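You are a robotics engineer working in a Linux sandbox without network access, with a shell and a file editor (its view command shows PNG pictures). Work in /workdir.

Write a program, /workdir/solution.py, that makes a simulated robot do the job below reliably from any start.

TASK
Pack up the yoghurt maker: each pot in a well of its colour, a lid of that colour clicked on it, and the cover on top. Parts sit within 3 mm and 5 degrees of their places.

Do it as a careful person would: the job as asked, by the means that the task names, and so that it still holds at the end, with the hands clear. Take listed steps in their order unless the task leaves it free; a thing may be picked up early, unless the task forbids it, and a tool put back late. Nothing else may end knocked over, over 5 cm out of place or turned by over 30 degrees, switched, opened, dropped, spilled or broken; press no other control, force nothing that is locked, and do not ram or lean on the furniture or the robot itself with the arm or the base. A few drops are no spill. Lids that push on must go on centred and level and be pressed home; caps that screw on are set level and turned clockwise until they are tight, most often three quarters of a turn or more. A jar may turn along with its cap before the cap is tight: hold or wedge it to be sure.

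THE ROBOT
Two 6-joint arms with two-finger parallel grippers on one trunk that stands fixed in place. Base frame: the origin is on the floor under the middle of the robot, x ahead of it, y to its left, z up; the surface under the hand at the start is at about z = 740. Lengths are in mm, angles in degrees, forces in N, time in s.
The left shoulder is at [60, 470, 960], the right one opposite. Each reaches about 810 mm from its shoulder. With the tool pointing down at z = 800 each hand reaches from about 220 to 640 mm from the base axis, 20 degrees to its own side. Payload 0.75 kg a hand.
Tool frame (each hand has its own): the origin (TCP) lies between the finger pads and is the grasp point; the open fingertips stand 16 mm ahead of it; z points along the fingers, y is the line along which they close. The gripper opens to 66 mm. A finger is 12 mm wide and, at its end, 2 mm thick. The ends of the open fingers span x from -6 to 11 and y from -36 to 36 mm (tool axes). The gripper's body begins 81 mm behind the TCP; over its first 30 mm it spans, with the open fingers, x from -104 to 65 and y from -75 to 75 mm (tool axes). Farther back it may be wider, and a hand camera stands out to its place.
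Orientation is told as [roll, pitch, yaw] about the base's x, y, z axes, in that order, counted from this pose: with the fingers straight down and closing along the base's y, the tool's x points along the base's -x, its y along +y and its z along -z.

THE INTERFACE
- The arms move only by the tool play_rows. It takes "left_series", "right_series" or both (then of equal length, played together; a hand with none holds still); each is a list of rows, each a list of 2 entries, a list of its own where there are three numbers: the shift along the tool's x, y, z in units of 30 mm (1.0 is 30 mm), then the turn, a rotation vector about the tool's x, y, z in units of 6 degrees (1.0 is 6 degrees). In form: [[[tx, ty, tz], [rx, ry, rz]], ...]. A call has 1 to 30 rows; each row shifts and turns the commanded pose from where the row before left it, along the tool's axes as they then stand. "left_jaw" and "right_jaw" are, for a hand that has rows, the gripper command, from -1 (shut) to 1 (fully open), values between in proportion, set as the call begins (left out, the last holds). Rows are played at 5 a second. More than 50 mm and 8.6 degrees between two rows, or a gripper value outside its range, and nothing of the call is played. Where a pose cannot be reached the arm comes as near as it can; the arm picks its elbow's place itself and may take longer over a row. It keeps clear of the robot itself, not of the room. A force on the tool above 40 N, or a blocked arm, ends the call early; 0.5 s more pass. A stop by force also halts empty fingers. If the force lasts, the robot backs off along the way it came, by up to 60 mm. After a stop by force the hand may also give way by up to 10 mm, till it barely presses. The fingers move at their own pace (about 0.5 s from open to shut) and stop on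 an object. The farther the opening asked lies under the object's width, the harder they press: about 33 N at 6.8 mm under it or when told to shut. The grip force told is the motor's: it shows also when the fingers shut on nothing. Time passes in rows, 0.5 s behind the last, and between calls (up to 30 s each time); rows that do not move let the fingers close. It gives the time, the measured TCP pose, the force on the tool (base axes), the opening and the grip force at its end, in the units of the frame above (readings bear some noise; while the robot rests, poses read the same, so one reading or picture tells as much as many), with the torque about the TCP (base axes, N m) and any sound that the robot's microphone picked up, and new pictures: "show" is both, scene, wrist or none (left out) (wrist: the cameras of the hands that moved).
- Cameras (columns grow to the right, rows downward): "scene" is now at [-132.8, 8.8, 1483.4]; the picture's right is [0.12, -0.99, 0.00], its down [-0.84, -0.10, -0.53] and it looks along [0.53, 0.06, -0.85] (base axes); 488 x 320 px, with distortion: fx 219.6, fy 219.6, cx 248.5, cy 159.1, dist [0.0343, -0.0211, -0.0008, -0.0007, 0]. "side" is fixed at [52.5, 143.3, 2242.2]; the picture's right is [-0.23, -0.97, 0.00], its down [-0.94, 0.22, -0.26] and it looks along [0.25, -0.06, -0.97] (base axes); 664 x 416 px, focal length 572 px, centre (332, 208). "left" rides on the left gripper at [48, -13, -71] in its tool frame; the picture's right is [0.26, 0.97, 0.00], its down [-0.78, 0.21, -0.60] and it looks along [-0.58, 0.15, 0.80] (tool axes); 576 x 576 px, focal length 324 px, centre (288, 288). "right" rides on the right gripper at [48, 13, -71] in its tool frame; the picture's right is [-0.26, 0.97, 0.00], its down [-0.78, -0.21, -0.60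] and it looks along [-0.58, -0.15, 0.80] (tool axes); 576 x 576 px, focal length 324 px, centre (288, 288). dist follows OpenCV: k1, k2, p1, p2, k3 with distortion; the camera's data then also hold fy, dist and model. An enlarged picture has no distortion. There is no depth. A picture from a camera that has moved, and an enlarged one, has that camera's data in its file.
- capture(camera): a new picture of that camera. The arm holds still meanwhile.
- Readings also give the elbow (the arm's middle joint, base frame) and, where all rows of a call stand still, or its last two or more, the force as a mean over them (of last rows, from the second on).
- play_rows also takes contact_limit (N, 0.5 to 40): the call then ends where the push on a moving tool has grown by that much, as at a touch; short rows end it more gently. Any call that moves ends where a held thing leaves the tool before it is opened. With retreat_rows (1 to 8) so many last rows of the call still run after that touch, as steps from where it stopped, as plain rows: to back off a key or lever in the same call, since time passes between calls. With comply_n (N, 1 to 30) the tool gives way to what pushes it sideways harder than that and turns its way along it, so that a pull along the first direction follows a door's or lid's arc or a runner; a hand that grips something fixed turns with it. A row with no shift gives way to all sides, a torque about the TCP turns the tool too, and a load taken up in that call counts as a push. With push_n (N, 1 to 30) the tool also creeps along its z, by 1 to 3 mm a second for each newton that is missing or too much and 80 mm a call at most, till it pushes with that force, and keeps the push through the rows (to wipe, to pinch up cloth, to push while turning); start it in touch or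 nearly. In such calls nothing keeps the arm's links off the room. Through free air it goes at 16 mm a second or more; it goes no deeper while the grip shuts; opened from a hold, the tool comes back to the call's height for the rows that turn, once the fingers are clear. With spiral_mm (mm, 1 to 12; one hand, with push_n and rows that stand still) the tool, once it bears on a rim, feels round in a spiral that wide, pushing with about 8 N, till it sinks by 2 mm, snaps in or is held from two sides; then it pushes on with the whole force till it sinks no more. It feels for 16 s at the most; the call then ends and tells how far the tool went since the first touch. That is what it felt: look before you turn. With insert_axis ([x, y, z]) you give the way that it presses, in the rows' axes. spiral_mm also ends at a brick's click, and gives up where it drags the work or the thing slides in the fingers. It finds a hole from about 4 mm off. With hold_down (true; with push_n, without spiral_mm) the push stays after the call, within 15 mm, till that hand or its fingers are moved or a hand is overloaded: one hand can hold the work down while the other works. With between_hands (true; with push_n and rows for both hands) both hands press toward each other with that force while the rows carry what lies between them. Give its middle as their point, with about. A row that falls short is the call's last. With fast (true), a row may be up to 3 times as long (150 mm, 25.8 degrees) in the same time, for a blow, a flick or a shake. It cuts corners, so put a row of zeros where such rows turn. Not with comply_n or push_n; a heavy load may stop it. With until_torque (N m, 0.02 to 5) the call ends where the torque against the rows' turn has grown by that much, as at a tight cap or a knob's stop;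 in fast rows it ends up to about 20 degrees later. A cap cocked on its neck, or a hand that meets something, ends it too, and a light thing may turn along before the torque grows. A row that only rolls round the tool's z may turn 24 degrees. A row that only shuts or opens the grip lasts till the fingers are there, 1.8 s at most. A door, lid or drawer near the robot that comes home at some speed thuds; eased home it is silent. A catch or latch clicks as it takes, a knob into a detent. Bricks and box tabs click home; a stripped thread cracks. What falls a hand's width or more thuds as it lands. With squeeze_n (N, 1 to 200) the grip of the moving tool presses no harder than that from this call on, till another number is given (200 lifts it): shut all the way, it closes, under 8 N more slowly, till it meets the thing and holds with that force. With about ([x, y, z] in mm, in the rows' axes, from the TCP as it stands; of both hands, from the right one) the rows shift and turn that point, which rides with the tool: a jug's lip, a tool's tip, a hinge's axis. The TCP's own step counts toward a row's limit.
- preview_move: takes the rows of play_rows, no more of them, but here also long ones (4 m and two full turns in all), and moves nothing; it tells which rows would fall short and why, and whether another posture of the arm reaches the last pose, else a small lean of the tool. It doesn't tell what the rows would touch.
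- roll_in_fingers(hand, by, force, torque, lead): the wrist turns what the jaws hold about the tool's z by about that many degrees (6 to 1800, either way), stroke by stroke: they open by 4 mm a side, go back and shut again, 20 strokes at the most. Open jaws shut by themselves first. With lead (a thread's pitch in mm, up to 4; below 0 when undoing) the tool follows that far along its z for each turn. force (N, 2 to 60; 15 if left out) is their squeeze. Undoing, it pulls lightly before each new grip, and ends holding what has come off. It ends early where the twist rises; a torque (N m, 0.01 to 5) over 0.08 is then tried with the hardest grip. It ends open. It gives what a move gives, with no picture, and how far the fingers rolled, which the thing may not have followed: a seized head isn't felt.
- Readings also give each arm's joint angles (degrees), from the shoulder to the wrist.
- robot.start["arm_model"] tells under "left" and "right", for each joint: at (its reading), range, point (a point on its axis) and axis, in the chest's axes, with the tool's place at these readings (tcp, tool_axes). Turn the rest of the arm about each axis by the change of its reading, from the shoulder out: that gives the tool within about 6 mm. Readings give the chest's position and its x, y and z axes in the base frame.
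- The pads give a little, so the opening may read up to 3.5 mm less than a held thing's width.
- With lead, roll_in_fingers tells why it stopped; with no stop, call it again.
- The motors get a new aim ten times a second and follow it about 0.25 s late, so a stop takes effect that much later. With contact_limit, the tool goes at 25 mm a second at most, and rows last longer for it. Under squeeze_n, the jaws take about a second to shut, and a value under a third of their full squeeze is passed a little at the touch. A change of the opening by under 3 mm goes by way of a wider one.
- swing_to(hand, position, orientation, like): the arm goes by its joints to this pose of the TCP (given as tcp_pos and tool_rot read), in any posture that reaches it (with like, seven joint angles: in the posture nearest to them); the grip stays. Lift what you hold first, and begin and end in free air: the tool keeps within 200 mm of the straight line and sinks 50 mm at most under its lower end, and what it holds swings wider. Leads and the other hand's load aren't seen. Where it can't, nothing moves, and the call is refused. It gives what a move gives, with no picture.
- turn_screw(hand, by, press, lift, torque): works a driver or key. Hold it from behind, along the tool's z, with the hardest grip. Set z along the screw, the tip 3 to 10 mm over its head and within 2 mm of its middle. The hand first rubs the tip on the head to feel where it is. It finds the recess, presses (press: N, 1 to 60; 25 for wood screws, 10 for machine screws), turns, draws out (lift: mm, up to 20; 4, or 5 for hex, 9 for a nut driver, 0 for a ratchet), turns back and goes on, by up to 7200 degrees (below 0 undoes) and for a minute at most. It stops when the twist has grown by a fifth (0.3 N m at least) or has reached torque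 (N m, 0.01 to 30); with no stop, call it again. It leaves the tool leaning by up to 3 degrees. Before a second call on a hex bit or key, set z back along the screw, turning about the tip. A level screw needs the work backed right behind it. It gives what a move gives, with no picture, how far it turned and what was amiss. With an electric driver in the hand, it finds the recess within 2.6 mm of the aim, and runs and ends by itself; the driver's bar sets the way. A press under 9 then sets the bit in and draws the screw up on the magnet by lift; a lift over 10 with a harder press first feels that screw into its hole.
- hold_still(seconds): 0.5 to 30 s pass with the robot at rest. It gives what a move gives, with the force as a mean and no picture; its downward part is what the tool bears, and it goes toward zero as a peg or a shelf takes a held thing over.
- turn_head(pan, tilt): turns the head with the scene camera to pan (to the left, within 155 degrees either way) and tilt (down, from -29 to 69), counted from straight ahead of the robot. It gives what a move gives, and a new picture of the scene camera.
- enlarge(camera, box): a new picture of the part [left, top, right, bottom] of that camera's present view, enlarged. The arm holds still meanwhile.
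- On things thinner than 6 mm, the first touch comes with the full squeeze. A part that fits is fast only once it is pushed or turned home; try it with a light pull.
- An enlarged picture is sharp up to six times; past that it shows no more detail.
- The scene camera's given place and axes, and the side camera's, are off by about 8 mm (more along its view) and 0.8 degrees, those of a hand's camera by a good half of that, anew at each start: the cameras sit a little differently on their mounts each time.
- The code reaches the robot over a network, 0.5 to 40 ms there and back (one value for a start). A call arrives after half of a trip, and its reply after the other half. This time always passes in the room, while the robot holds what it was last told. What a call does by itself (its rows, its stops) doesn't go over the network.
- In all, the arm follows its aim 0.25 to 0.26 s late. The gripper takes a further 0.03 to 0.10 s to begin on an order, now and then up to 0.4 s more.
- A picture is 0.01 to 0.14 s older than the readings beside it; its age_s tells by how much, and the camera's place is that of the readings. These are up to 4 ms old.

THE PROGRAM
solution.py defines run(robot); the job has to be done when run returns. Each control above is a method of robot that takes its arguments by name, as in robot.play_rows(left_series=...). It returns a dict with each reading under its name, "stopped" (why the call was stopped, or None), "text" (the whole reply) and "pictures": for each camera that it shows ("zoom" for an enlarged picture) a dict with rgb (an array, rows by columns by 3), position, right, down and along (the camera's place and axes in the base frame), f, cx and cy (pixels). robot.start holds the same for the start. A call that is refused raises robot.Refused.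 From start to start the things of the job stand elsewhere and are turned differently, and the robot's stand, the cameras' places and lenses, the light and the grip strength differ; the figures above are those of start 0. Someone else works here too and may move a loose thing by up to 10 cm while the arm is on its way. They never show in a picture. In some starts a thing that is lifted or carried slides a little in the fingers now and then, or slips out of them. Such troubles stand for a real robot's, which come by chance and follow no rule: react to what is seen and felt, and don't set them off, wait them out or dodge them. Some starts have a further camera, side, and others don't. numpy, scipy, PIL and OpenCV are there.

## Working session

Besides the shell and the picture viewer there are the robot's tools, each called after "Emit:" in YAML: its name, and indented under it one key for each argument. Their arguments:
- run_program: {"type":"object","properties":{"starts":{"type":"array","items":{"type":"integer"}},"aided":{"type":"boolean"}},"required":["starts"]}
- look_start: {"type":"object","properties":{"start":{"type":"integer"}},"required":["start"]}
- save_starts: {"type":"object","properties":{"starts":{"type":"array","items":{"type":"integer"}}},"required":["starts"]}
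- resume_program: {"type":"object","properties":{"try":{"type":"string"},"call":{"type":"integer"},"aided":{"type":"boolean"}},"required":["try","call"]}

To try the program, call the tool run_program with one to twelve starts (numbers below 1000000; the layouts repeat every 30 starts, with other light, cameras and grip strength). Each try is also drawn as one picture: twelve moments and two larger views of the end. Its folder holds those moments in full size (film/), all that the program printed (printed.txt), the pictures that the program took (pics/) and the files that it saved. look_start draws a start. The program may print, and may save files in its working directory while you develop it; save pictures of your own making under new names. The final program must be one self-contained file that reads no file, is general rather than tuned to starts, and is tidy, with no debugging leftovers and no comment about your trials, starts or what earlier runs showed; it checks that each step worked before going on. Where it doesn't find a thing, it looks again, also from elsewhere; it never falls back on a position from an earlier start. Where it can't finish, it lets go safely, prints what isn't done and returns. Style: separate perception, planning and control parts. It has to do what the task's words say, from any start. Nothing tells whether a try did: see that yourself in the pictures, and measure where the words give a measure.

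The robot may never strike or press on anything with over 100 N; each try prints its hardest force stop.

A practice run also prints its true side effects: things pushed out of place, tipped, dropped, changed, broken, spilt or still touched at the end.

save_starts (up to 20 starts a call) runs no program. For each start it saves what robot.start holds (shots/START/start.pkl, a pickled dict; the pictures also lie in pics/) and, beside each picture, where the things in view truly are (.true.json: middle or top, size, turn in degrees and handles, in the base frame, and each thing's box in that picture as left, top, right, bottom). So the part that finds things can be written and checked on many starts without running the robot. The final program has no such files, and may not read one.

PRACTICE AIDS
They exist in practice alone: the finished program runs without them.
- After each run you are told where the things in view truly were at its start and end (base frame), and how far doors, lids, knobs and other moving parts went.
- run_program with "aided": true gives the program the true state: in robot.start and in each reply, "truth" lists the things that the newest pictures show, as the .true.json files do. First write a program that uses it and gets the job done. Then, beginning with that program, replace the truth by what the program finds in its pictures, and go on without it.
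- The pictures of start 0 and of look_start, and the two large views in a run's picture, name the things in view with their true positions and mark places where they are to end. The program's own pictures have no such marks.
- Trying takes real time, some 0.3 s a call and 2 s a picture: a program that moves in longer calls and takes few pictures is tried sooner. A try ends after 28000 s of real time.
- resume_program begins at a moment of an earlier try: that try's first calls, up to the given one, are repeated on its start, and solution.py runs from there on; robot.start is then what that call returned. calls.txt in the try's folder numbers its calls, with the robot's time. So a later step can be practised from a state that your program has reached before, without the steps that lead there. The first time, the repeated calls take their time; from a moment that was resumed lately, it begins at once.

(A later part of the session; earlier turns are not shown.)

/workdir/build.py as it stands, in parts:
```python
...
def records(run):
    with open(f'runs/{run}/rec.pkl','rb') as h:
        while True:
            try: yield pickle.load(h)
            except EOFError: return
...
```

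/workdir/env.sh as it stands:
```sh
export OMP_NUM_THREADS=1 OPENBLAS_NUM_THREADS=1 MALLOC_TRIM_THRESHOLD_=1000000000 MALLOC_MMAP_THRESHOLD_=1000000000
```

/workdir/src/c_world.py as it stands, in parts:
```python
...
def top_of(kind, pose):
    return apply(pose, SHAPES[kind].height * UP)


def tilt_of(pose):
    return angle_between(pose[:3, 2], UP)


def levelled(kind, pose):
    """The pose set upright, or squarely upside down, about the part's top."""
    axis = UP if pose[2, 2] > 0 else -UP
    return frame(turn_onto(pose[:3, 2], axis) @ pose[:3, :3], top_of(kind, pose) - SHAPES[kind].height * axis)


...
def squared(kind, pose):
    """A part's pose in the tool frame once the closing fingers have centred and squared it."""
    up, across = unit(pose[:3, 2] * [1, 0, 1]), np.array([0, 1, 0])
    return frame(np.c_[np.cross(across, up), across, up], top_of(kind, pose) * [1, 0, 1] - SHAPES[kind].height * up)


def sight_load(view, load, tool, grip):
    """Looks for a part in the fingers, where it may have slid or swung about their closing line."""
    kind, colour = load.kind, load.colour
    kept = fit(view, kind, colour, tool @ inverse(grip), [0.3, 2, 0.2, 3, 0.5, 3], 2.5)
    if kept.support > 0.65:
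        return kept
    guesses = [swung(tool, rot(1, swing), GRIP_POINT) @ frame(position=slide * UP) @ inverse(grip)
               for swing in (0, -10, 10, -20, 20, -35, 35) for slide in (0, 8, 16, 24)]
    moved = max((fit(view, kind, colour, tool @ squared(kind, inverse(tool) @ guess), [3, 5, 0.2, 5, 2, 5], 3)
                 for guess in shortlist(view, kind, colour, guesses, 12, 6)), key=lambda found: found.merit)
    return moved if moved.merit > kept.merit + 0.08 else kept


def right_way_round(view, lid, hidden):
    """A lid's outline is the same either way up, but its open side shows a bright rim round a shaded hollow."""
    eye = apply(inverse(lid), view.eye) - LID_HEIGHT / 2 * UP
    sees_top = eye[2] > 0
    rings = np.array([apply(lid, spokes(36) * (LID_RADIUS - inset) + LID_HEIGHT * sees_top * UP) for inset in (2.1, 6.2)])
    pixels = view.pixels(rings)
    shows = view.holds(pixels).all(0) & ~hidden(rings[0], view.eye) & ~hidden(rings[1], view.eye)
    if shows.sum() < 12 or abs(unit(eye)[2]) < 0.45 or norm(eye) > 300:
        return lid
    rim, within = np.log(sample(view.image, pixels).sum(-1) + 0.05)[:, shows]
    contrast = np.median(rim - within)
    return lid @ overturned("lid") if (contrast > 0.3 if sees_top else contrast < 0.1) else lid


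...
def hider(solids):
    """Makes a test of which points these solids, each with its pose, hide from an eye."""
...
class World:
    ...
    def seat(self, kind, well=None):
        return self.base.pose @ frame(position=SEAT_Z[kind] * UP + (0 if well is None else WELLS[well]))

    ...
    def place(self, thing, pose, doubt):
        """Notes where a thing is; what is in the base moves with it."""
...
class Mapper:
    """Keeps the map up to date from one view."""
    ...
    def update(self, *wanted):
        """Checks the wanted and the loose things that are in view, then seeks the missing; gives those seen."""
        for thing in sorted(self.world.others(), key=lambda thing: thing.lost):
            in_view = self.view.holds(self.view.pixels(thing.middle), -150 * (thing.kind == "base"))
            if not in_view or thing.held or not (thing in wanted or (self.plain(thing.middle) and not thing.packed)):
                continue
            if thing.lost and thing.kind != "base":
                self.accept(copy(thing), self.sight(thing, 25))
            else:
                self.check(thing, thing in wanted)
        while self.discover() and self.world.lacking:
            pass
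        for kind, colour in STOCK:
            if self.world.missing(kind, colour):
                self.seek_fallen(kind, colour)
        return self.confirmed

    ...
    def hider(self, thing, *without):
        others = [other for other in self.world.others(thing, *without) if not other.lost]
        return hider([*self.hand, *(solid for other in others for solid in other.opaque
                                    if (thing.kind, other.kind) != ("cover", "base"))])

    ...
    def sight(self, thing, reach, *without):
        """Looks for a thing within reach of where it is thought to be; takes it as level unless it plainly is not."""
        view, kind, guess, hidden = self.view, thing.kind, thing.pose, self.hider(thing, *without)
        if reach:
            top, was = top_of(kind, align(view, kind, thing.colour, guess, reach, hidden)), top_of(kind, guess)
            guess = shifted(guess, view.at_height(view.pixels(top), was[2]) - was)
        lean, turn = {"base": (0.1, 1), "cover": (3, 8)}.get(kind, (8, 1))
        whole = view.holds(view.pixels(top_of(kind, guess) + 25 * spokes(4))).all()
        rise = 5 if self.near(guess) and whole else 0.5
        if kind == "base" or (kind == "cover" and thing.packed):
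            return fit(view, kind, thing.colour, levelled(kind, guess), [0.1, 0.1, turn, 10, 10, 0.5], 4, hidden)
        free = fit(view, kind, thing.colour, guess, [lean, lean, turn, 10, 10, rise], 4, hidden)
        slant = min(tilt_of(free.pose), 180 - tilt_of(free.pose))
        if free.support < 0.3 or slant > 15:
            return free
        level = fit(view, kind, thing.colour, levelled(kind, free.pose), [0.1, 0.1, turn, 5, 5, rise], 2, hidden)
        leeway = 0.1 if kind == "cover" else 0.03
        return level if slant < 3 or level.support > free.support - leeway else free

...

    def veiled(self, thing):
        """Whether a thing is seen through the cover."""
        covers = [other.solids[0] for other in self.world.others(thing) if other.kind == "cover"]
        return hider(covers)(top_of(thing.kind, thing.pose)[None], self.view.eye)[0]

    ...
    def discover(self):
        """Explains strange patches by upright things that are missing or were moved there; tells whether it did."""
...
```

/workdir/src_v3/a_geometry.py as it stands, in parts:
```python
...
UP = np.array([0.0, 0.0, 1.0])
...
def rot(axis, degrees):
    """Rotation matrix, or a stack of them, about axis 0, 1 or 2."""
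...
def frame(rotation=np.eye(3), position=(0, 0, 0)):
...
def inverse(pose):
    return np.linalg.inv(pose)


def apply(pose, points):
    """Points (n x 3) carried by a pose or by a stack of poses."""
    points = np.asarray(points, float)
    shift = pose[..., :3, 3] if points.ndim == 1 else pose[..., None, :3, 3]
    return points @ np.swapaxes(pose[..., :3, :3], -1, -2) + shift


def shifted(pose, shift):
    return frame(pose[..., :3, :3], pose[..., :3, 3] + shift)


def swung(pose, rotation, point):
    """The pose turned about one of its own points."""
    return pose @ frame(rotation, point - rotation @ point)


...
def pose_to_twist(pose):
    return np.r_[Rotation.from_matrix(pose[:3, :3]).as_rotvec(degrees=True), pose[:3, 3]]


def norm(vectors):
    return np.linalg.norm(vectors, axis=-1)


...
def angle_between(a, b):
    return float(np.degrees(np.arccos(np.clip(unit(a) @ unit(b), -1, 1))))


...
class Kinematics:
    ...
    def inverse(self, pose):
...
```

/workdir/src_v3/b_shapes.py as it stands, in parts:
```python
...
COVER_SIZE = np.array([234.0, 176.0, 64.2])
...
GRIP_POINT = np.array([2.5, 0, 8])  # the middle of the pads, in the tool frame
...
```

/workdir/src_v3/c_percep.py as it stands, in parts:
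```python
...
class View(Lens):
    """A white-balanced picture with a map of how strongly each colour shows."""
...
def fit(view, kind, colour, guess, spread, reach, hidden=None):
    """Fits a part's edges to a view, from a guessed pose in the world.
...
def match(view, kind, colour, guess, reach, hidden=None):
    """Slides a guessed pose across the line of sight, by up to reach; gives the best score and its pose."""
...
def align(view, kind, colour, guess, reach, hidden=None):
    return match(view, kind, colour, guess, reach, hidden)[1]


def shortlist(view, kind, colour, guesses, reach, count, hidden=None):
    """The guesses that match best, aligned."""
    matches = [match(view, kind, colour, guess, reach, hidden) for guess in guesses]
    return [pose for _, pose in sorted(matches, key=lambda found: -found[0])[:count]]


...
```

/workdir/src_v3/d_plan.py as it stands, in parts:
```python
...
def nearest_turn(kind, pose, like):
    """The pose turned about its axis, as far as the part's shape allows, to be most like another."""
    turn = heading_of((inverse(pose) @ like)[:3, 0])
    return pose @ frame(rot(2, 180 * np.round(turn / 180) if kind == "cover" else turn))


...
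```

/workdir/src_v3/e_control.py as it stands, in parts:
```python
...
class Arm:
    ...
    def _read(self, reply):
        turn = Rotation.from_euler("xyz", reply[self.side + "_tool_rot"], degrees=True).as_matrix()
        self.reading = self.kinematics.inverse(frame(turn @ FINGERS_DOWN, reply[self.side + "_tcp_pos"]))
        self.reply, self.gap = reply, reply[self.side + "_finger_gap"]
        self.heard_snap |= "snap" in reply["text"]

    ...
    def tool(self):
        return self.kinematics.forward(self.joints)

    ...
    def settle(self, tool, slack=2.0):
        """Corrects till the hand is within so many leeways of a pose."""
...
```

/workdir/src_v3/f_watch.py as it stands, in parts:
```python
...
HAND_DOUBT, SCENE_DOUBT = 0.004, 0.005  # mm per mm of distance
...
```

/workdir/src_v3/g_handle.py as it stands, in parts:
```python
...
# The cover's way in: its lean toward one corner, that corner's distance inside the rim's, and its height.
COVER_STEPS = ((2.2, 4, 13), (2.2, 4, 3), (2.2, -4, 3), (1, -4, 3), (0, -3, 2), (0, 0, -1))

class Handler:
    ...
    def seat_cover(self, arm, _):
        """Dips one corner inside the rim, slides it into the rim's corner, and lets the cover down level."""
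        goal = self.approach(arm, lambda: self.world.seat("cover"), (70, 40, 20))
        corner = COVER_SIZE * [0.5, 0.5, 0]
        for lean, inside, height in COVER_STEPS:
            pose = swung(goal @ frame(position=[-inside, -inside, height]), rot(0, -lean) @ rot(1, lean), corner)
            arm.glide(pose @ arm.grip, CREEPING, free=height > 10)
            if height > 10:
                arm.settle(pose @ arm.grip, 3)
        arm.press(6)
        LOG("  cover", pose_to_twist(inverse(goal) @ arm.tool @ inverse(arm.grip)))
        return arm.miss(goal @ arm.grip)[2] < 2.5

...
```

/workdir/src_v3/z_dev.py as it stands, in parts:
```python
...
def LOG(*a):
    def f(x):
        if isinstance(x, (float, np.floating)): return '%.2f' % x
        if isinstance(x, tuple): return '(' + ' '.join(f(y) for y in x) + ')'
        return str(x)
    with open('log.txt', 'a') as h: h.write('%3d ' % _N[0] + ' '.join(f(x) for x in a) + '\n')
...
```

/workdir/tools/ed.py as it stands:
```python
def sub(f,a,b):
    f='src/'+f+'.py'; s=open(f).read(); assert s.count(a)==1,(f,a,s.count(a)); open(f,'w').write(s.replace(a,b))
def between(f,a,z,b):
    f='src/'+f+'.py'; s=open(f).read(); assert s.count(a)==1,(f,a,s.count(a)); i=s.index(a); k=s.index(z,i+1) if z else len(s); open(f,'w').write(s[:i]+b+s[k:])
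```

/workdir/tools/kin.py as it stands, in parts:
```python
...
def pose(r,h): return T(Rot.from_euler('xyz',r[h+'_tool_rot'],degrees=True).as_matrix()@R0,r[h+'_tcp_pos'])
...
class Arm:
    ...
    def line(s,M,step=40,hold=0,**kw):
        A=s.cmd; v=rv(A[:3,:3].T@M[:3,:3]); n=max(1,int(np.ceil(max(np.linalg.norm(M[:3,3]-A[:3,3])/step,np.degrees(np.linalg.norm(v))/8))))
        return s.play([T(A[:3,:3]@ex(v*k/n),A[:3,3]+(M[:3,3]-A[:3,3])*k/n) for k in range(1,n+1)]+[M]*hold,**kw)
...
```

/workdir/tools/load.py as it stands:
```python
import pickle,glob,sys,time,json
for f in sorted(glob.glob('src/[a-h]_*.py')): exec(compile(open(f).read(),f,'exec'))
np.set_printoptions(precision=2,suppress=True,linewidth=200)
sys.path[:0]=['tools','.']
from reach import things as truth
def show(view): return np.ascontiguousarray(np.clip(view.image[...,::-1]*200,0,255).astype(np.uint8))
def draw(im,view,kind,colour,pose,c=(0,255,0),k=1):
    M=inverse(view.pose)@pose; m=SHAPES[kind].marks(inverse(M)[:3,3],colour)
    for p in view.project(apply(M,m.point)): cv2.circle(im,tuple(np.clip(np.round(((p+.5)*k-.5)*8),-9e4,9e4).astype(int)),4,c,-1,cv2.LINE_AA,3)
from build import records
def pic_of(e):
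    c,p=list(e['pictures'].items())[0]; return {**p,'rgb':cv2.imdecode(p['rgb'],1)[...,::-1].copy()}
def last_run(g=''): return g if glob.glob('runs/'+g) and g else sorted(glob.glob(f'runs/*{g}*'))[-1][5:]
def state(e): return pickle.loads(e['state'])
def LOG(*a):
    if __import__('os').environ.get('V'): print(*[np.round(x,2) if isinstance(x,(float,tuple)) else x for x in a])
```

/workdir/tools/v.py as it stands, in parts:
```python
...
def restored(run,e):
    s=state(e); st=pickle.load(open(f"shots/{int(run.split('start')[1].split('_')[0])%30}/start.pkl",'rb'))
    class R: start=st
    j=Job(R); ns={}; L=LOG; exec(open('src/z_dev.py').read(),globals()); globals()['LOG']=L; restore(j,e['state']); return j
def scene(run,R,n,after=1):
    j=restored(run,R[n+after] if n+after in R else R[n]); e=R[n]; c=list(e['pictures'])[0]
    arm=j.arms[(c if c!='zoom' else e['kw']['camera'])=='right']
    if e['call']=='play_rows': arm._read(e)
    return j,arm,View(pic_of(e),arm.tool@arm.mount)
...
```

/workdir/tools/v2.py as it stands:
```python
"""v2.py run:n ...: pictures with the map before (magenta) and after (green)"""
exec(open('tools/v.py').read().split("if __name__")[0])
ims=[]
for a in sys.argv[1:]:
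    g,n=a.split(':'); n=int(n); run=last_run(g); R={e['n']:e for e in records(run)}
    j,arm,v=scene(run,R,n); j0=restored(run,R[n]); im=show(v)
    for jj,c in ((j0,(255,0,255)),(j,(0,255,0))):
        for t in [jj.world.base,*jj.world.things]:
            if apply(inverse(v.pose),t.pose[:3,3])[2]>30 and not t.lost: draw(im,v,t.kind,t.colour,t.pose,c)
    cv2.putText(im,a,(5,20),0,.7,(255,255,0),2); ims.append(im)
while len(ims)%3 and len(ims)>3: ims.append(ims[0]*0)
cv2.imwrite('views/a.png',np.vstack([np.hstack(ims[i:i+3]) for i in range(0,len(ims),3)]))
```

```bash
cd /workdir && for r in runs/025_* runs/031_* runs/032_*; do echo "$(basename $r) $(grep -E '^ *[0-9]+   cover ' $r/log.txt | sed -E 's/.*cover //; s/ +/ /g' | tr '\n' ' ') L $(grep -E '   left ' $r/log.txt | tail -1 | sed -E 's/.*left //; s/ +/ /g' | awk '{print $(NF-3),$(NF-2),$(NF-1),$NF}')"; done
```

```text
025_start12 [ 0.06 0.25 -0.21 -1.83 -0.37 -0.94]  L 0.29 -0.6 ] True
025_start13 [ 0.45 -0.31 -0.01 1.09 1.61 1.58]  L 0.14 1.85 1.43] True
025_start14 [ 0.21 -0.45 0.26 1.6 0.96 -0.11]  L 0.68 1.06 -0.26] True
025_start15 [-0.41 -0.18 -0.22 1.36 -2.35 -1.54]  L 0.16 -1.65 -1.35] True
025_start16 [-0.08 0. 0.5 -0.38 0.12 0.13]  L 0.52 -0.01 0.08] True
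025_start17 [ 0.23 0.24 0.11 -0.56 -0.91 -0.75]  L -0.76 -1.01 -0.58] True
025_start18 [-0.03 -0.06 -0.37 0.22 -0.13 -0.53]  L -0.46 -0.17 -0.46] True
025_start19 [ 0.03 -0.06 0.04 -0.15 -0.36 0.82]  L -0.26 -1.27 0.36] True
025_start20 [ 0.1 -0.14 -0.14 -0. -0.66 -0.46]  L -0.7 -0.73 -0.54] True
025_start21  L 0.89 0.85 -0.29] True
025_start22 [ 0.08 0.14 -0.27 -0.81 -1.41 -0.35]  L -0.97 -0.7 ] True
025_start23 [ 0.1 -0.12 0.01 0.41 -0.27 -0.53]  L 0.03 -0.11 -0.63] True
031_start21 [ 0.48 0.14 0.36 -0.49 0.99 -0.39]  L -0.43 0.55 -0.46] True
031_start24 [-0.2 0.19 -0.23 -0.96 -2.25 -0.1 ]  L -0.42 -1.35 -0.43] True
031_start25 [-0.17 0.11 -0.06 -0.44 -0.39 -1.06]  L -0.15 -0.36 -1.14] True
031_start26 [ 0.09 0.01 0.1 -0.46 0.11 -0.94]  L 0.26 -1.2 ] True
031_start27 [ 0.13 0.19 -0.16 -1.5 0.57 -0.87]  L -0.99 -0.21 -0.74] True
031_start28  L 0.38 -0. ] True
031_start29  L -0.12 -0.4 ] True
031_start32 [-0.01 -0. -0.29 0.75 -1.15 0.27]  L 0.55 -0.9 0.09] True
031_start36 [ 0.72 -0.46 -0.27 0.45 2.33 7.49] [-0.08 0. -0.09 0.13 -1.23 -0.56]  L -0.7 -0.86 -0.78] True
031_start44 [ 0.55 -0.31 -0.15 0.84 1.37 7.17] [ 0.01 0.02 -0.13 0.08 -0.53 -0.6 ]  L 0.09 -0.8 ] True
031_start46 [-0.16 -0.14 -0.23 0.42 -1.02 0.13]  L -0.13 0.13 0.17] True
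031_start70 [ 0.21 -0.17 0.04 0.08 0.12 -0.08]  L 0.43 -0.06 0.09] True
032_start120 [-0.76 -0.23 0.14 -1.17 -5.03 3.05] [-0.76 -0.39 0.37 1.28 -3.09 1.84]  L -0.4 4.04 1.59] True
032_start121 [ 0.48 -0.12 -0.1 1.76 1.93 3.46] [ 0.39 0.05 -0.29 1.19 0.83 -0.54]  L 1.22 0.6 -0.68] True
032_start122 [ 0.51 -0.35 0.26 0.63 1.2 6.38] [ 0.46 0.18 -0.14 0.57 0.59 -0.44]  L -0.33 -0.5 ] True
032_start123 [ 0.02 -0.34 -0.22 0.2 -0.62 -0.41]  L -0.61 -0.38 -0.76] True
032_start124 [-0.21 -0.35 0.05 1.24 -2.17 -0.08]  L -0.86 1.91 -0.18] True
032_start125 [ 0.13 0.16 -0.06 0.09 -1.12 -0.54]  L -0.58 -0.17 -0.81] True
032_start126 [-0.02 -0.05 -0.07 -0.17 0.61 -1.03]  L 0.61 0.26 -1.08] True
032_start127 [-0.04 0.28 0.14 -0.73 -0.77 -0.26]  L -0.35 -0.76 -0.41] True
032_start128 [ 1.08 -0.58 -0.4 3.36 3.89 7.2 ] [-0.12 -0.02 -0.06 0.32 -0.15 -0.65]  L 0.48 0.18 -0.67] True
032_start129 [-0.13 -0.15 0.28 0.82 0.89 -0.23]  L -0.57 -0.7 -0.52] True
032_start28 [-0.19 0.04 -0.1 0.53 -0.85 -2.18]  L 0.87 -0.37 -2.39] True
032_start29 [-0.22 0.18 -0.13 -1.38 -1.37 0.13]  L -1.47 -1.1 0.28] True
```

```bash
cd /workdir && . ./env.sh && python tools/v2.py 032_start120:372 032_start120:377 032_start120:379 032_start120:393 032_start120:427 032_start120:429
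```

```text
(no output)
```

View /workdir/views/a.png

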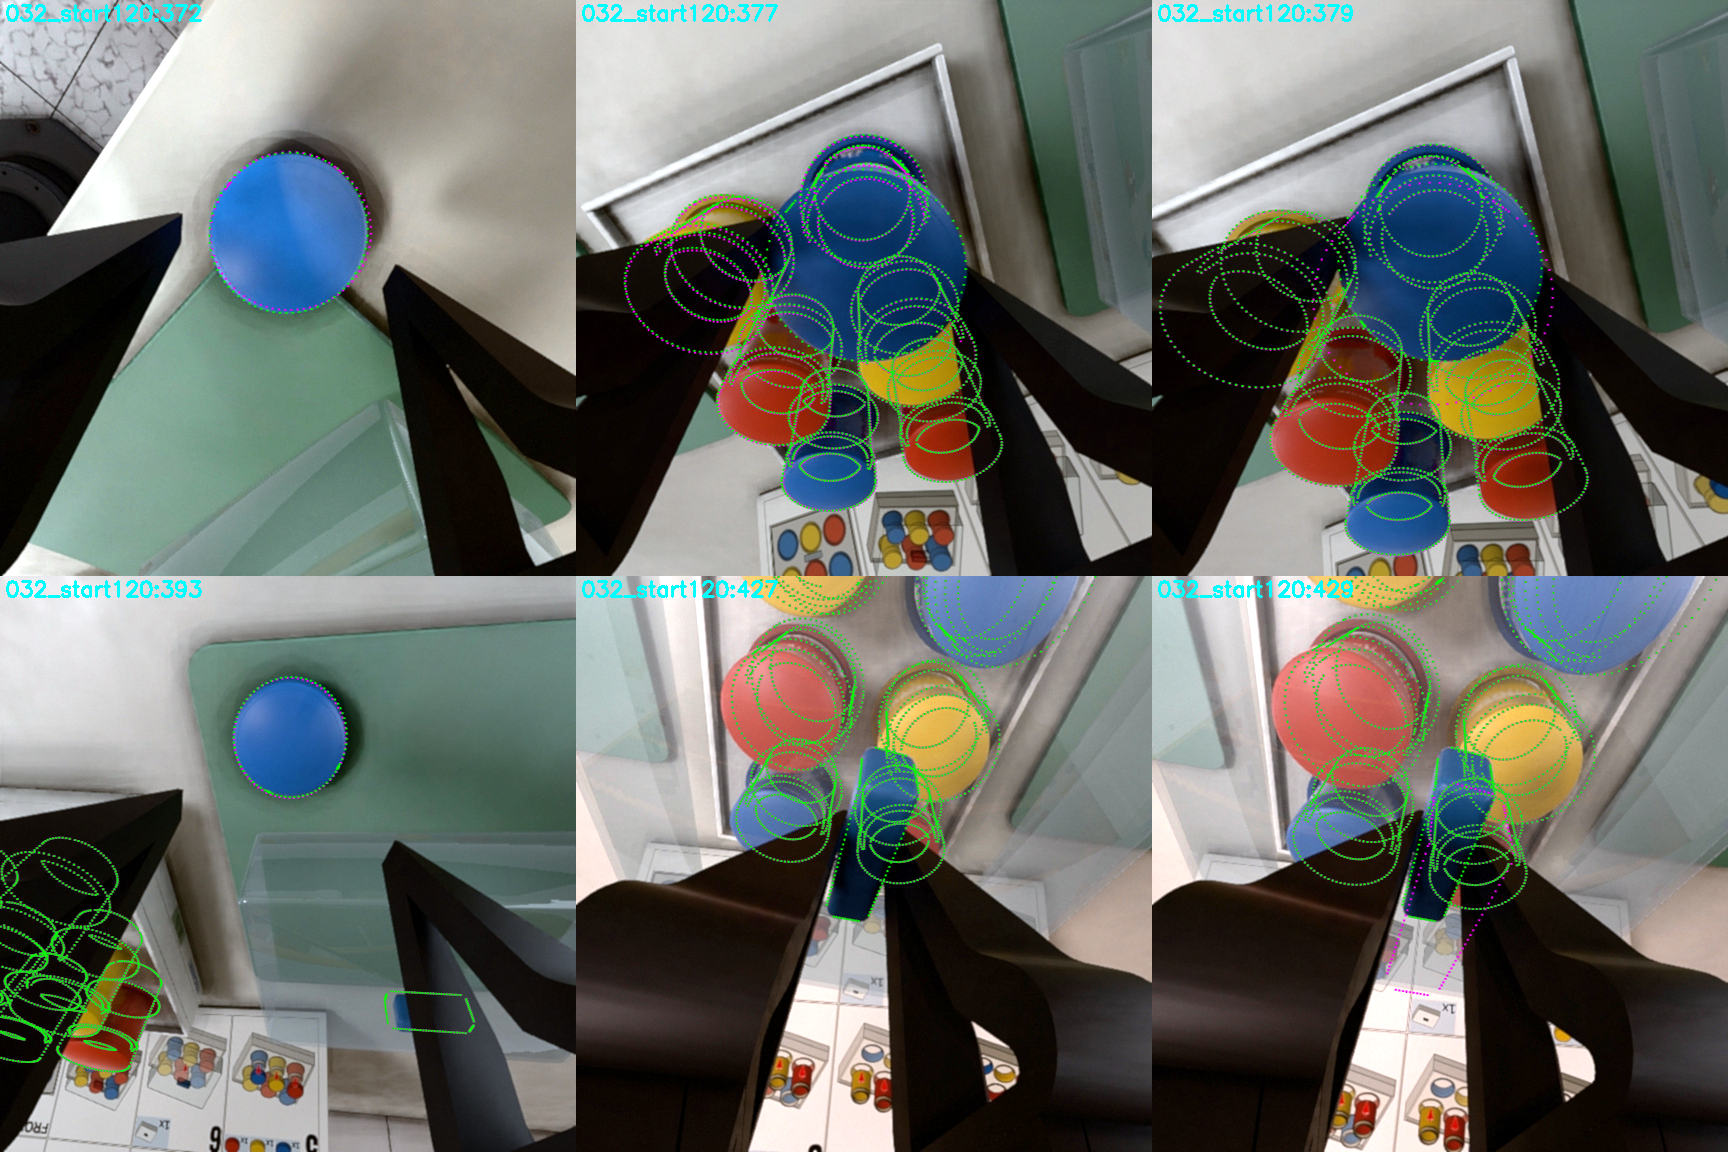

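```bash
cd /workdir && . ./env.sh && cat > tools/t7.py <<'E'
exec(open('tools/v.py').read().split("if __name__")[0])
run=last_run('032_start120'); R={e['n']:e for e in records(run)}; ims=[]
for n in (377,379,401):
    j,arm,v=scene(run,R,n,0) ; load=arm.load; tool=arm.tool; out=[]
    for swing in range(-50,51,10):
        g=swung(tool,rot(1,swing),GRIP_POINT)@inverse(arm.grip); g=align(v,'lid',load.colour,g,8)
        s=fit(v,'lid',load.colour,tool@squared('lid',inverse(tool)@g),[3,5,.2,5,2,5],3); P=inverse(tool)@s.pose
        eye=apply(inverse(s.pose),v.eye)-7*UP
        out.append('%d>%.0f a%.0f %.2f'%(swing,np.degrees(np.arctan2(P[0,2],-P[2,2])),angle_between(eye,UP),s.support))
    print(n,*out,sep=' | '); im=show(v)[130:400,150:430]; ims.append(cv2.resize(np.uint8(np.clip(im*1.6,0,255)),None,fx=2,fy=2,interpolation=cv2.INTER_CUBIC))
cv2.imwrite('views/a.png',np.hstack(ims))
for n in (369,372,390,393,396):
    j,arm,v=scene(run,R,n,1); t=min(j.world.things,key=lambda t:norm(t.middle-arm.tool[:3,3])+1e3*(t.kind!='lid')); m=Mapper(j.world,v,HAND_DOUBT,arm.solids); h=m.hider(t)
    f=fit(v,'lid',t.colour,t.pose,[8,8,1,10,10,5],4,h); l=fit(v,'lid',t.colour,align(v,'lid',t.colour,levelled('lid',f.pose),8,h),[.1,.1,1,5,5,5],3,h)
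    print(n,'free',f.pose[:3,2],f.pose[:3,3],'%.2f'%f.support,'a %.0f'%angle_between(v.eye-f.pose[:3,3],f.pose[:3,2]),'level',l.pose[:3,3],'%.2f'%l.support,'a %.0f'%angle_between(v.eye-l.pose[:3,3],UP))
E
python tools/t7.py
```

```text
377 | -50>57 a25 0.73 | -40>55 a22 0.79 | -30>47 a18 0.69 | -20>31 a6 0.48 | -10>16 a18 0.68 | 0>10 a23 0.93 | 10>5 a29 0.69 | 20>-7 a42 0.71 | 30>-14 a48 0.49 | 40>-26 a60 0.29 | 50>-36 a70 0.18
379 | -50>62 a31 0.68 | -40>49 a17 0.72 | -30>49 a17 0.82 | -20>38 a8 0.60 | -10>16 a17 0.64 | 0>8 a26 0.68 | 10>7 a27 0.67 | 20>2 a33 0.53 | 30>-14 a47 0.43 | 40>-28 a61 0.23 | 50>-36 a70 0.24
401 | -50>71 a42 0.49 | -40>54 a24 0.68 | -30>50 a20 0.67 | -20>45 a15 0.64 | -10>26 a10 0.61 | 0>16 a17 0.65 | 10>-1 a35 0.96 | 20>-1 a35 0.97 | 30>-1 a35 0.97 | 40>-13 a48 0.67 | 50>-24 a58 0.46
369 free [0.03 0.09 1.  ] [312.7  561.01 746.29] 1.00 a 10 level [312.99 561.78 746.61] 1.00 a 11
372 free [-0.07  0.19  0.98] [313.37 559.4  745.59] 1.00 a 9 level [312.78 560.96 746.8 ] 0.76 a 17
390 free [-0.33  0.16  0.93] [354.52 325.24 747.55] 0.96 a 13 level [351.53 326.62 747.96] 0.99 a 12
393 free [-0.52 -0.08  0.85] [355.04 327.12 747.94] 1.00 a 15 level [351.45 326.62 747.44] 1.00 a 19
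396 free [ 0.01 -0.    1.  ] [350.17 325.85 748.37] 1.00 a 34 level [350.39 325.84 748.07] 1.00 a 33
```

View /workdir/views/a.png

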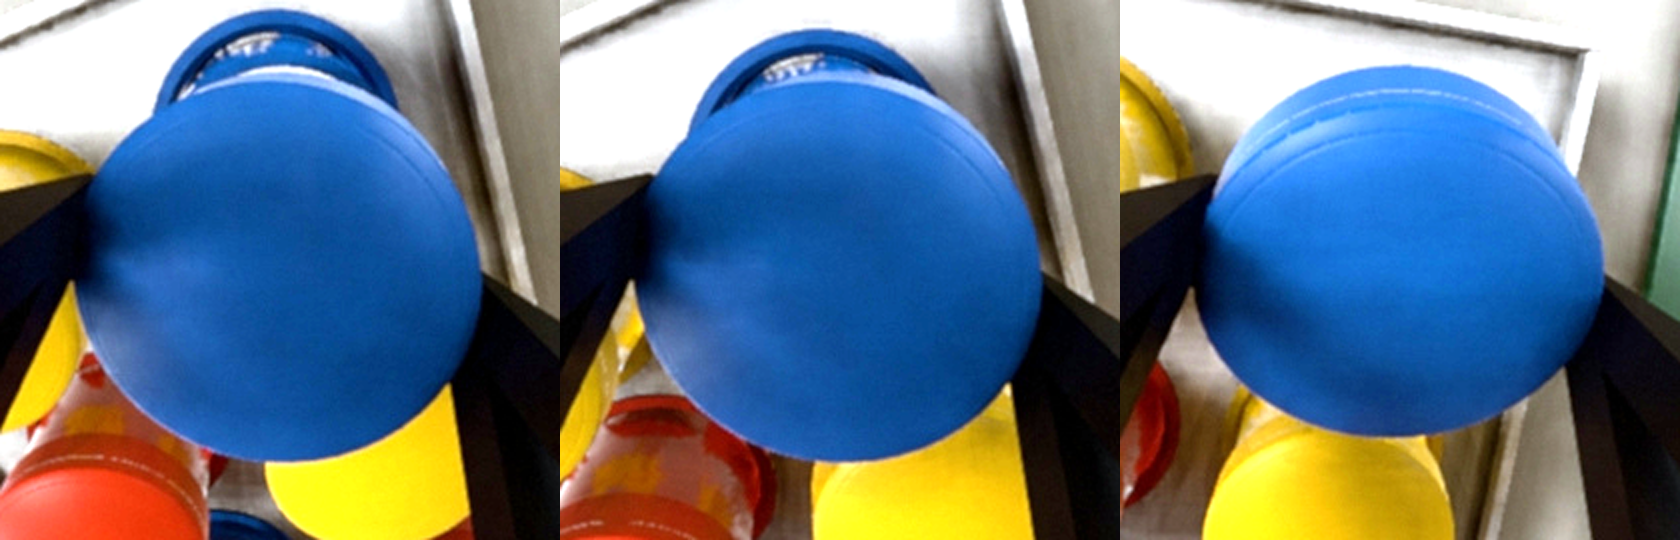

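```bash
cd /workdir && . ./env.sh && cat > tools/t8.py <<'E'
exec(open('tools/v.py').read().split("if __name__")[0])
import os,re
for run in sorted(os.path.basename(p) for g in sys.argv[1:] for p in glob.glob('runs/'+g)):
    L=[l for l in open(f'runs/{run}/log.txt') if re.match(r' *\d+   cover ',l)]
    if not L: continue
    last=int(L[-1].split()[0]); R={e['n']:e for e in records(run) if last-24<e['n']<=last+1}; out=[]
    for n,e in R.items():
        if e['call']!='play_rows' or not e['pictures'] or n>last: continue
        j,arm,v=scene(run,R,n,1)
        if not arm.load: continue
        arm.load.pose=arm.tool@inverse(arm.grip); m=Mapper(j.world,v,HAND_DOUBT,arm.solids); S=[]
        for t in j.world.things:
            if t.clicked:
                s=m.sight(t,12)
                if s.shown>.4 and s.support>.6 and tilt_of(s.pose)<5: S.append(top_of('lid',s.pose)-top_of('lid',t.pose))
        out.append('%d %s'%(len(S),np.round(np.median(S,0),1) if S else ''))
    j=restored(run,R[last+1]); arm=[a for a in j.arms if a.load][0]; arm._read(R[last])
    print(run[:3],run[9:],*out,'END',np.round((arm.tool@inverse(arm.grip))[:3,3]-j.world.seat('cover')[:3,3],1),sep=' | ',flush=True)
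E
timeout 570 python tools/t8.py '031*' '032*'
```

```text
031 | 21 | 2 [ 4.4  1.1 -3.3] | 2 [ 2.1  1.7 -0.1] | END | [ 1.   0.5 -0.4]
031 | 24 | 2 [-0.6  0.2 -0.3] | 2 [-1.2  0.5 -0.4] | END | [-2.1  1.2 -0.1]
031 | 25 | 1 [-0.7  0.9 -1.3] | 1 [-0.7  1.1 -1.4] | END | [-0.4  0.4 -1.1]
031 | 26 | 1 [ 0.7 -1.3 -0.2] | 1 [ 0.6 -1.3 -0.2] | END | [ 0.1  0.5 -0.9]
031 | 27 | 1 [-0.9  0.9 -1.1] | 1 [-0.8  1.1 -1.5] | END | [-1.5  0.5 -0.9]
031 | 32 | 3 [-1.3  0.  -0.5] | 1 [-2.8  0.3 -0.3] | END | [-1.2 -0.7  0.3]
031 | 36 | 2 [-1.4  1.2 -0.7] | 1 [-2.   1.3 -0.8] | END | [-1.2 -0.1 -0.6]
031 | 44 | 1 [-1.1  0.4 -0.4] | 1 [-1.2  0.6 -0.6] | END | [-0.5 -0.1 -0.6]
031 | 46 | 1 [-0.2 -0.5  0.1] | 1 [-0.2 -0.6 -0.3] | END | [ 0.5 -1.   0.1]
031 | 70 | 2 [-1.3  0.2 -0.1] | 2 [-1.4  1.1 -0.7] | END | [ 0.1 -0.1 -0.1]
032 | 120 | 2 [ 2.7 -5.1 -1. ] | 3 [ 1.1 -5.8 -0.6] | END | [ 1.1 -3.2  1.8]
032 | 121 | 3 [ 0.8  0.2 -0.2] | 1 [ 0.1 -0.4 -0.4] | END | [ 0.8 -1.2 -0.5]
032 | 122 | 1 [-0.   0.5 -0.1] | 1 [-0.2  0.4 -0.2] | END | [ 0.6 -0.6 -0.4]
032 | 123 | 1 [ 0.5 -0.2 -0.5] | 1 [ 0.5 -0.1 -0.2] | END | [-0.6 -0.2 -0.4]
032 | 124 | 2 [ 1.1 -2.4  0.5] | 2 [ 1.  -2.3  0.3] | END | [ 1.2 -2.2 -0.1]
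032 | 125 | 2 [-0.5 -0.8 -0.3] | 1 [-1.  -1.2 -0.9] | END | [-1.1 -0.1 -0.5]
032 | 126 | 3 [-1.5  1.1 -0.5] | 0  | END | [ 0.6  0.1 -1. ]
032 | 127 | 2 [-0.7 -0.  -0.1] | 2 [-0.8 -0.  -0. ] | END | [-0.8  0.7 -0.3]
032 | 128 | 3 [-1.3  0.4 -0.1] | 1 [-1.6  1.1 -0.5] | END | [-0.2 -0.3 -0.7]
032 | 129 | 2 [-0.4  1.9 -1.7] | 2 [-0.   2.6 -2.3] | END | [ 0.8  0.9 -0.2]
032 | 28 | 3 [-1.   0.9 -1.5] | 2 [-1.6  0.5 -1.2] | END | [-0.9 -0.5 -2.2]
032 | 29 | 2 [-2.   1.3  0. ] | 2 [-1.8  1.5  0. ] | END | [-1.4  1.4  0.1]
```

```bash
cd /workdir && . ./env.sh && cat > tools/t9.py <<'E'
exec(open('tools/v.py').read().split("if __name__")[0])
import os,re
for g in sys.argv[1:]:
    run=last_run(g); L=[l for l in open(f'runs/{run}/log.txt') if re.match(r' *\d+   cover ',l)]
    last=int(L[0].split()[0]); R={e['n']:e for e in records(run) if last-13<e['n']<=last+4}; print(run)
    for n,e in R.items():
        j=restored(run,e); arm=[a for a in j.arms if a.load][0]; arm._read(e); P=arm.tool@inverse(arm.grip); g=nearest_turn('cover',j.world.seat('cover'),P); D=inverse(g)@P; c=COVER_SIZE*[.5,.5,0]
        print(n,len(e['kw']['left_series']),'pic'*bool(e['pictures']),pose_to_twist(D).round(1),'corner',(apply(D,c)-c).round(1),np.round(e['left_wrist_force']),e['left_finger_gap'])
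    print(*[l for l in open(f'runs/{run}/log.txt') if 'in hand' in l and last<int(l.split()[0])<last+5],sep='')
E
python tools/t9.py 032_start128 031_start36 031_start44
```

```text
032_start128
436 1 pic [-0.5  0.1 -0.3 -0.7 -2.5 66.4] corner [-0.2 -3.  65.4] [-10.   6.  -3.] 13.5
437 5  [-0.1  0.4 -0.1 -0.9  1.1 42.5] corner [-0.7  0.8 41.6] [-0. -1.  0.] 13.5
438 1 pic [-0.1  0.4 -0.1 -1.   1.1 42.3] corner [-0.8  0.8 41.4] [-1. -0. -0.] 13.5
439 5  [ 0.3  0.1  0.1 -0.   1.2 21.7] corner [-0.1  1.4 22.1] [ 2. -1.  1.] 13.5
440 2  [ 0.2  0.1  0.1 -0.8  0.1 19.6] corner [-1.   0.3 19.8] [ 2. -1.  1.] 13.5
441 4  [-2.   1.8  0.2 -3.7 -3.5 19.7] corner [-4.1 -3.3 13. ] [-11.   5.  -2.] 13.5
442 6  [-1.8  1.9  0.1 -2.1  0.2 13.8] corner [-2.3  0.2  7. ] [-6.  4. -2.] 13.5
443 6  [-1.7  1.8 -0.1  4.3  6.4 13.5] corner [4.4 6.  7.1] [-11.   7.  -1.] 13.5
444 6  [-0.7  0.7  0.1  5.3  7.3  8. ] corner [5.2 7.4 5.5] [11. -6. -0.] 13.5
445 6  [ 0.8 -0.4  0.1  5.7  7.4  7.2] corner [5.6 7.6 9.2] [11. -6.  1.] 13.5
446 7  [ 1.6 -0.8 -0.2  5.1  6.3  7.4] corner [ 5.3  5.9 11.5] [10. -5.  4.] 13.5
447 5  [ 1.3 -0.7 -0.4  3.8  4.9  7.3] corner [ 4.4  4.  10.7] [ 8. -5.  9.] 13.5
448 2  [ 1.1 -0.6 -0.4  3.4  3.9  7.2] corner [ 3.9  3.  10. ] [ 6. -3.  4.] 13.5
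449 8  [-0.4  0.1  0.  -0.  -1.  65.3] corner [-0.1 -1.  64.5] [-1. -0. -6.] 13.5
450 1 pic [-0.3  0.1  0.  -0.  -0.8 65.7] corner [-0.1 -0.7 65.1] [ 0.  0. -6.] 13.5
451 5  [ 0.5 -0.2  0.1  0.9  2.3 46.5] corner [ 0.7  2.5 47.7] [2. 1. 1.] 13.5
452 1 pic [ 0.5 -0.2  0.1  0.9  2.2 46.2] corner [ 0.7  2.4 47.4] [ 2. -0.  1.] 13.5
450   in hand [ 0.1  -0.94 -0.02  1.09  0.23  0.07] (0.75 0.78) 13.50
452   in hand [ 0.02 -0.26 -0.02  0.38  0.04 -0.09] (0.74 0.83) 13.50

031_start36
444 6  [-0.1  0.1 -0.1  0.9 -1.5 41.3] corner [ 1.  -1.7 40.9] [ 2. -1.  1.] 13.6
445 1 pic [-0.1  0.1 -0.1  0.9 -1.6 41.1] corner [ 1.1 -1.8 40.7] [ 1. -1.  1.] 13.6
446 5  [-0.4  0.2 -0.1  1.7 -1.6 19.9] corner [ 1.8 -1.7 19. ] [-0. -1.  1.] 13.6
447 2  [-0.5  0.2 -0.1 -0.7 -1.  18.4] corner [-0.6 -1.1 17.3] [ 1. -2. -0.] 13.6
448 2  [-0.4  0.2  0.   0.1 -0.5 20.6] corner [ 0.1 -0.5 19.7] [-7.  6. -4.] 13.6
449 3  [-2.1  2.1  0.1 -4.1 -4.4 19.3] corner [-4.3 -4.4 11.7] [-8.  6. -2.] 13.6
450 6  [-1.6  2.  -0.  -1.5 -0.5 15.5] corner [-1.6 -0.7  8.9] [-6.  4.  1.] 13.6
451 6  [-1.6  1.8  0.1  4.1  6.  15.3] corner [3.9 6.  9.1] [-9.  7.  2.] 13.6
452 6  [-0.6  0.7  0.1  3.8  7.1 10.5] corner [3.6 7.3 8.3] [ 8. -6.  1.] 13.6
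453 6  [ 0.6 -0.3  0.3  3.2  7.1  7.4] corner [2.7 7.7 8.9] [ 9. -6.  1.] 13.6
454 7  [ 1.3 -0.8  0.1  2.5  5.9  7.2] corner [ 2.3  6.1 10.8] [ 7. -6.  2.] 13.6
455 5  [ 1.2 -0.8 -0.3  2.   4.8  7.2] corner [ 2.4  4.2 10.6] [ 5. -3.  7.] 13.6
456 2  [ 0.7 -0.5 -0.3  0.5  2.3  7.5] corner [0.9 1.8 9.5] [-2.  1. -3.] 13.6
457 8  [-0.2  0.3 -0.2 -1.3 -0.7 66.8] corner [-1.1 -1.1 66. ] [ 0.  0. -6.] 13.6
458 1 pic [-0.1  0.3 -0.2 -0.9 -0.1 68. ] corner [-0.6 -0.4 67.4] [-1.  0. -5.] 13.6
459 5  [ 0.3 -0.3  0.3  1.4  1.5 43.8] corner [ 0.9  2.2 44.8] [1. 0. 1.] 13.6
460 1 pic [ 0.3 -0.3  0.3  1.4  1.4 43.6] corner [ 0.9  2.1 44.6] [0. 1. 0.] 13.6
458   in hand [-0.01 -0.52  0.    0.66  0.17  0.06] (0.77 0.95) 13.60
460   in hand [-0.01 -0.13 -0.02  0.18 -0.01 -0.05] (0.76 0.96) 13.60

031_start44
440 2  [ 0.   0.1  0.1  1.5  2.1 22.4] corner [ 1.3  2.2 22.3] [-8.  7. -2.] 13.7
441 2  [-0.5  0.2 -0.1 -1.1 -0.5 15.2] corner [-1.  -0.7 14.1] [ 11. -10.  -2.] 13.7
442 2  [-0.4  0.2  0.1 -1.6 -0.  15.6] corner [-1.8  0.3 14.7] [ 8. -8. -3.] 13.7
443 2  [-0.2 -0.3  0.2  0.1  0.2 20.8] corner [-0.2  0.5 21.2] [ 13. -11.  -2.] 13.7
444 4  [-2.1  1.7  0.1 -4.3 -2.9 25.1] corner [-4.5 -2.9 18.3] [-11.  11.  -4.] 13.7
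445 2  [-2.   2.   0.1 -4.  -2.8 22.7] corner [-4.2 -2.8 15.5] [-11.  10.  -3.] 13.7
446 7  [-1.7  1.9 -0.3 -1.2 -0.5 15.3] corner [-0.9 -1.2  9. ] [-1.  2.  0.] 13.7
447 6  [-2.   2.  -0.1  4.9  5.2 13.6] corner [5.  4.8 6.3] [-11.  12.  -2.] 13.7
448 6  [-0.7  0.8 -0.3  6.   6.   8.6] corner [6.4 5.4 6. ] [ 12. -11.   0.] 13.7
449 6  [ 0.6 -0.4 -0.2  5.1  6.1  7.3] corner [5.5 5.7 9.1] [ 11. -10.   2.] 13.7
450 7  [ 1.1 -0.8 -0.3  3.6  4.6  7.4] corner [ 3.9  4.1 10.8] [10. -8.  2.] 13.7
451 5  [ 0.9 -0.6 -0.2  2.4  3.3  7.2] corner [2.7 2.9 9.9] [ 5. -6.  6.] 13.7
452 2  [ 0.5 -0.3 -0.2  0.8  1.4  7.2] corner [1.1 1.1 8.6] [-7.  6. -1.] 13.7
453 8  [-0.4  0.6  0.1 -2.2 -1.1 61.1] corner [-2.3 -1.  59.4] [-6.  5. -6.] 13.7
454 1 pic [-0.3  0.6  0.1 -2.1 -0.8 61.3] corner [-2.2 -0.7 59.7] [-6.  5. -6.] 13.7
455 5  [ 0.5 -0.4 -0.2  1.6  3.2 51.1] corner [ 1.9  2.8 52.7] [ 2. -0.  1.] 13.7
456 1 pic [ 0.4 -0.4 -0.2  1.6  3.  50.8] corner [ 1.9  2.5 52.3] [ 1. -0.  1.] 13.7
454   in hand [-0.04 -0.38  0.12  0.46  0.01  0.  ] (0.77 0.95) 13.70
456   in hand [ 0.    0.21  0.06 -0.3   0.01  0.06] (0.77 0.95) 13.70
```

```bash
cd /workdir && . ./env.sh && python - <<'E'
import sys; sys.path.insert(0,'tools')
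from ed import *
between('c_world','def sight_load(','def right_way_round','''def sight_load(view, load, tool, grip):
    """Looks for a part in the fingers, where it may have slid or swung about their closing line."""
    kind, colour, held = load.kind, load.colour, tool @ inverse(grip)
    kept = fit(view, kind, colour, held, [0.3, 2, 0.2, 3, 0.5, 3], 2.5)
    if kept.support > (0.8 if kind == "lid" else 0.65):
        return kept

    def credit(sighting):
        """A part swung far shows much the same outline as one that is not, so the lesser swing is preferred."""
        return sighting.merit - 0.005 * angle_between(sighting.pose[:3, 2], held[:3, 2])

    guesses = [swung(tool, rot(1, swing), GRIP_POINT) @ frame(position=slide * UP) @ inverse(grip)
               for swing in (0, -10, 10, -20, 20, -35, 35) for slide in (0, 8, 16, 24)]
    guesses = [held, *shortlist(view, kind, colour, guesses, 12, 6)]
    moved = max((fit(view, kind, colour, tool @ squared(kind, inverse(tool) @ guess), [3, 5, 0.2, 5, 2, 5], reach)
                 for guess in guesses for reach in (1.5, 3)), key=credit)
    return moved if credit(moved) > credit(kept) + 0.05 else kept


''')
between('c_world','''        if free.support < 0.3 or slant > 15:''','''        leeway = 0.1''','''        if free.support < 0.3 or slant > (45 if kind == "lid" else 15):
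            return free
        level = fit(view, kind, thing.colour, levelled(kind, free.pose), [0.1, 0.1, turn, 5, 5, rise], 2 + slant / 10, hidden)
''')
sub('c_world','''        while self.discover() and self.world.lacking:''','''        if self.world.base in wanted and self.world.base not in self.confirmed:
            self.follow_lids()
        while self.discover() and self.world.lacking:''')
sub('c_world','''    def veiled(self, thing):''','''    def follow_lids(self):
        """Where the base's rings cannot be made out, the lids on its pots tell how far the map is off."""
        base = self.world.base
        sightings = [(lid, self.sight(lid, 12)) for lid in self.world.things if lid.clicked and not base.lost]
        shifts = [top_of("lid", sighting.pose) - top_of("lid", lid.pose) for lid, sighting in sightings
                  if sighting.shown > 0.4 and sighting.support > 0.6 and tilt_of(sighting.pose) < 5]
        LOG("    lids", np.round(shifts, 1).tolist())
        if shifts:
            self.world.place(base, shifted(base.pose, np.sum(shifts, axis=0) * [1, 1, 0] / (len(shifts) + 0.7)), base.doubt)

    def veiled(self, thing):''')
sub('g_handle','COVER_STEPS = ((2.2, 4, 13), (2.2, 4, 3), (2.2, -4, 3), (1, -4, 3), (0, -3, 2), (0, 0, -1))','COVER_STEPS = ((2.8, 6, 13), (2.8, 6, 3), (2.8, -4, 1), (1.4, -4, 1), (0, -3, 1), (0, 0, -1))')
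sub('g_handle','''free=height > 10)
            if height > 10:
                arm.settle(pose @ arm.grip, 3)''','''free=inside > 0)
            if inside > 0:
                arm.settle(pose @ arm.grip, 3)''')
E
cat > tools/reg2.py <<'E'
"""reg2.py globs: in-hand fits, present code against src_v3; prints those that differ"""
exec(open('tools/v.py').read().split("if __name__")[0])
import os
new=sight_load; s=open('src_v3/c_world.py').read(); exec(s[s.index('def sight_load('):s.index('def right_way_round')]); old=sight_load
for run in sorted(os.path.basename(p) for g in sys.argv[1:] for p in glob.glob('runs/'+g)):
    out=[]; k=0
    for e in records(run):
        if e['call']!='play_rows' or not e['pictures']: continue
        if all(a['load'] is None for a in state(e)['arms']): continue
        j=restored(run,e); arm=j.arms[list(e['pictures'])[0]=='right']
        if not arm.load: continue
        arm._read(e); v=View(pic_of(e),arm.tool@arm.mount); a,b=(f(v,arm.load,arm.tool,arm.grip) for f in (old,new)); k+=1
        d=pose_to_twist(inverse(a.pose)@b.pose); T=lambda s:pose_to_twist(arm.grip@inverse(arm.tool)@s.pose)[[1,3,5]].round(1)
        if norm(d)>1: out.append(f"{e['n']} {arm.load} {T(a)} {a.support:.2f} -> {T(b)} {b.support:.2f}")
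    print(run,k,*out,sep=' | ',flush=True)
E
timeout 575 python tools/reg2.py '032*' '031*'
```

```text
031_start21 | 36 | 496 red lid [-0.9  1.9  0.4] 0.79 -> [-1.1  2.5 -0.4] 0.96
031_start24 | 41 | 137 blue pot [ 9.9  6.  -9.5] 0.70 -> [ 0.   2.2 -1.7] 0.69 | 148 blue pot [ 4.  -7.5 10.7] 0.57 -> [ 3.1 -3.5 11. ] 0.56 | 150 blue pot [-0.3  0.8  0.2] 0.60 -> [ 0.  -3.1 -0.2] 0.66
031_start25 | 27
031_start26 | 29
031_start27 | 31
031_start28 | 26
031_start29 | 9
031_start32 | 34
031_start36 | 34 | 417 red lid [-1.   1.8  0.5] 0.80 -> [-0.4  1.9 -0. ] 0.93
031_start44 | 34
031_start46 | 31 | 235 blue pot [-11.5   5.3   7.4] 0.69 -> [ 0.2 -0.1 -0.1] 0.69
031_start70 | 27 | 315 red lid [-1.6  1.5 -4.8] 0.84 -> [-0.7  0.4 -4.1] 0.86
032_start120 | 35 | 131 red pot [-0.8  1.5  0.7] 0.62 -> [-1.2  7.  -0.3] 0.67 | 377 blue lid [-2.6  1.3 -1.4] 0.67 -> [-0.  -0.   0.4] 0.92 | 381 blue lid [ 1.5 -0.4 -0.5] 0.72 -> [ 1.4 -0.4 -0.7] 0.77
032_start121 | 29 | 178 red pot [-12.4  13.3   6.3] 0.64 -> [ 7.1 -2.1 -4.8] 0.61 | 180 red pot [-0.4  0.5  0.1] 0.62 -> [ 0.8  6.2 -1.5] 0.69
032_start122 | 34
032_start123 | 31 | 93 red pot [-0.5  1.3  0.4] 0.64 -> [-0.3  2.1  0.2] 0.70
032_start124 | 28 | 170 yellow pot [-3.   1.4  5.7] 0.64 -> [-1.3  3.6 -0.4] 0.68 | 346 blue lid [-2.4  1.   0.4] 0.80 -> [-1.7  0.7  0.8] 0.90 | 348 blue lid [-0.3 -0.   0.1] 0.78 -> [ 1.  -0.3  0.4] 0.93
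032_start125 | 29
032_start126 | 32
032_start127 | 29
032_start128 | 33
032_start129 | 29 | 261 blue lid [-0.9  0.5 -1.2] 0.78 -> [-0.6  0.3 -1.1] 0.86 | 263 blue lid [ 0.3  0.1 -0.1] 0.78 -> [-1.1  0.1 -0.4] 0.92
032_start28 | 29 | 304 blue lid [-4.2  3.1  0.2] 0.69 -> [-1.5  3.4  0.9] 0.91 | 383 red lid [-0.1 -0.8  0.1] 0.73 -> [ 1.2 -1.  -0.1] 0.84
032_start29 | 31
```

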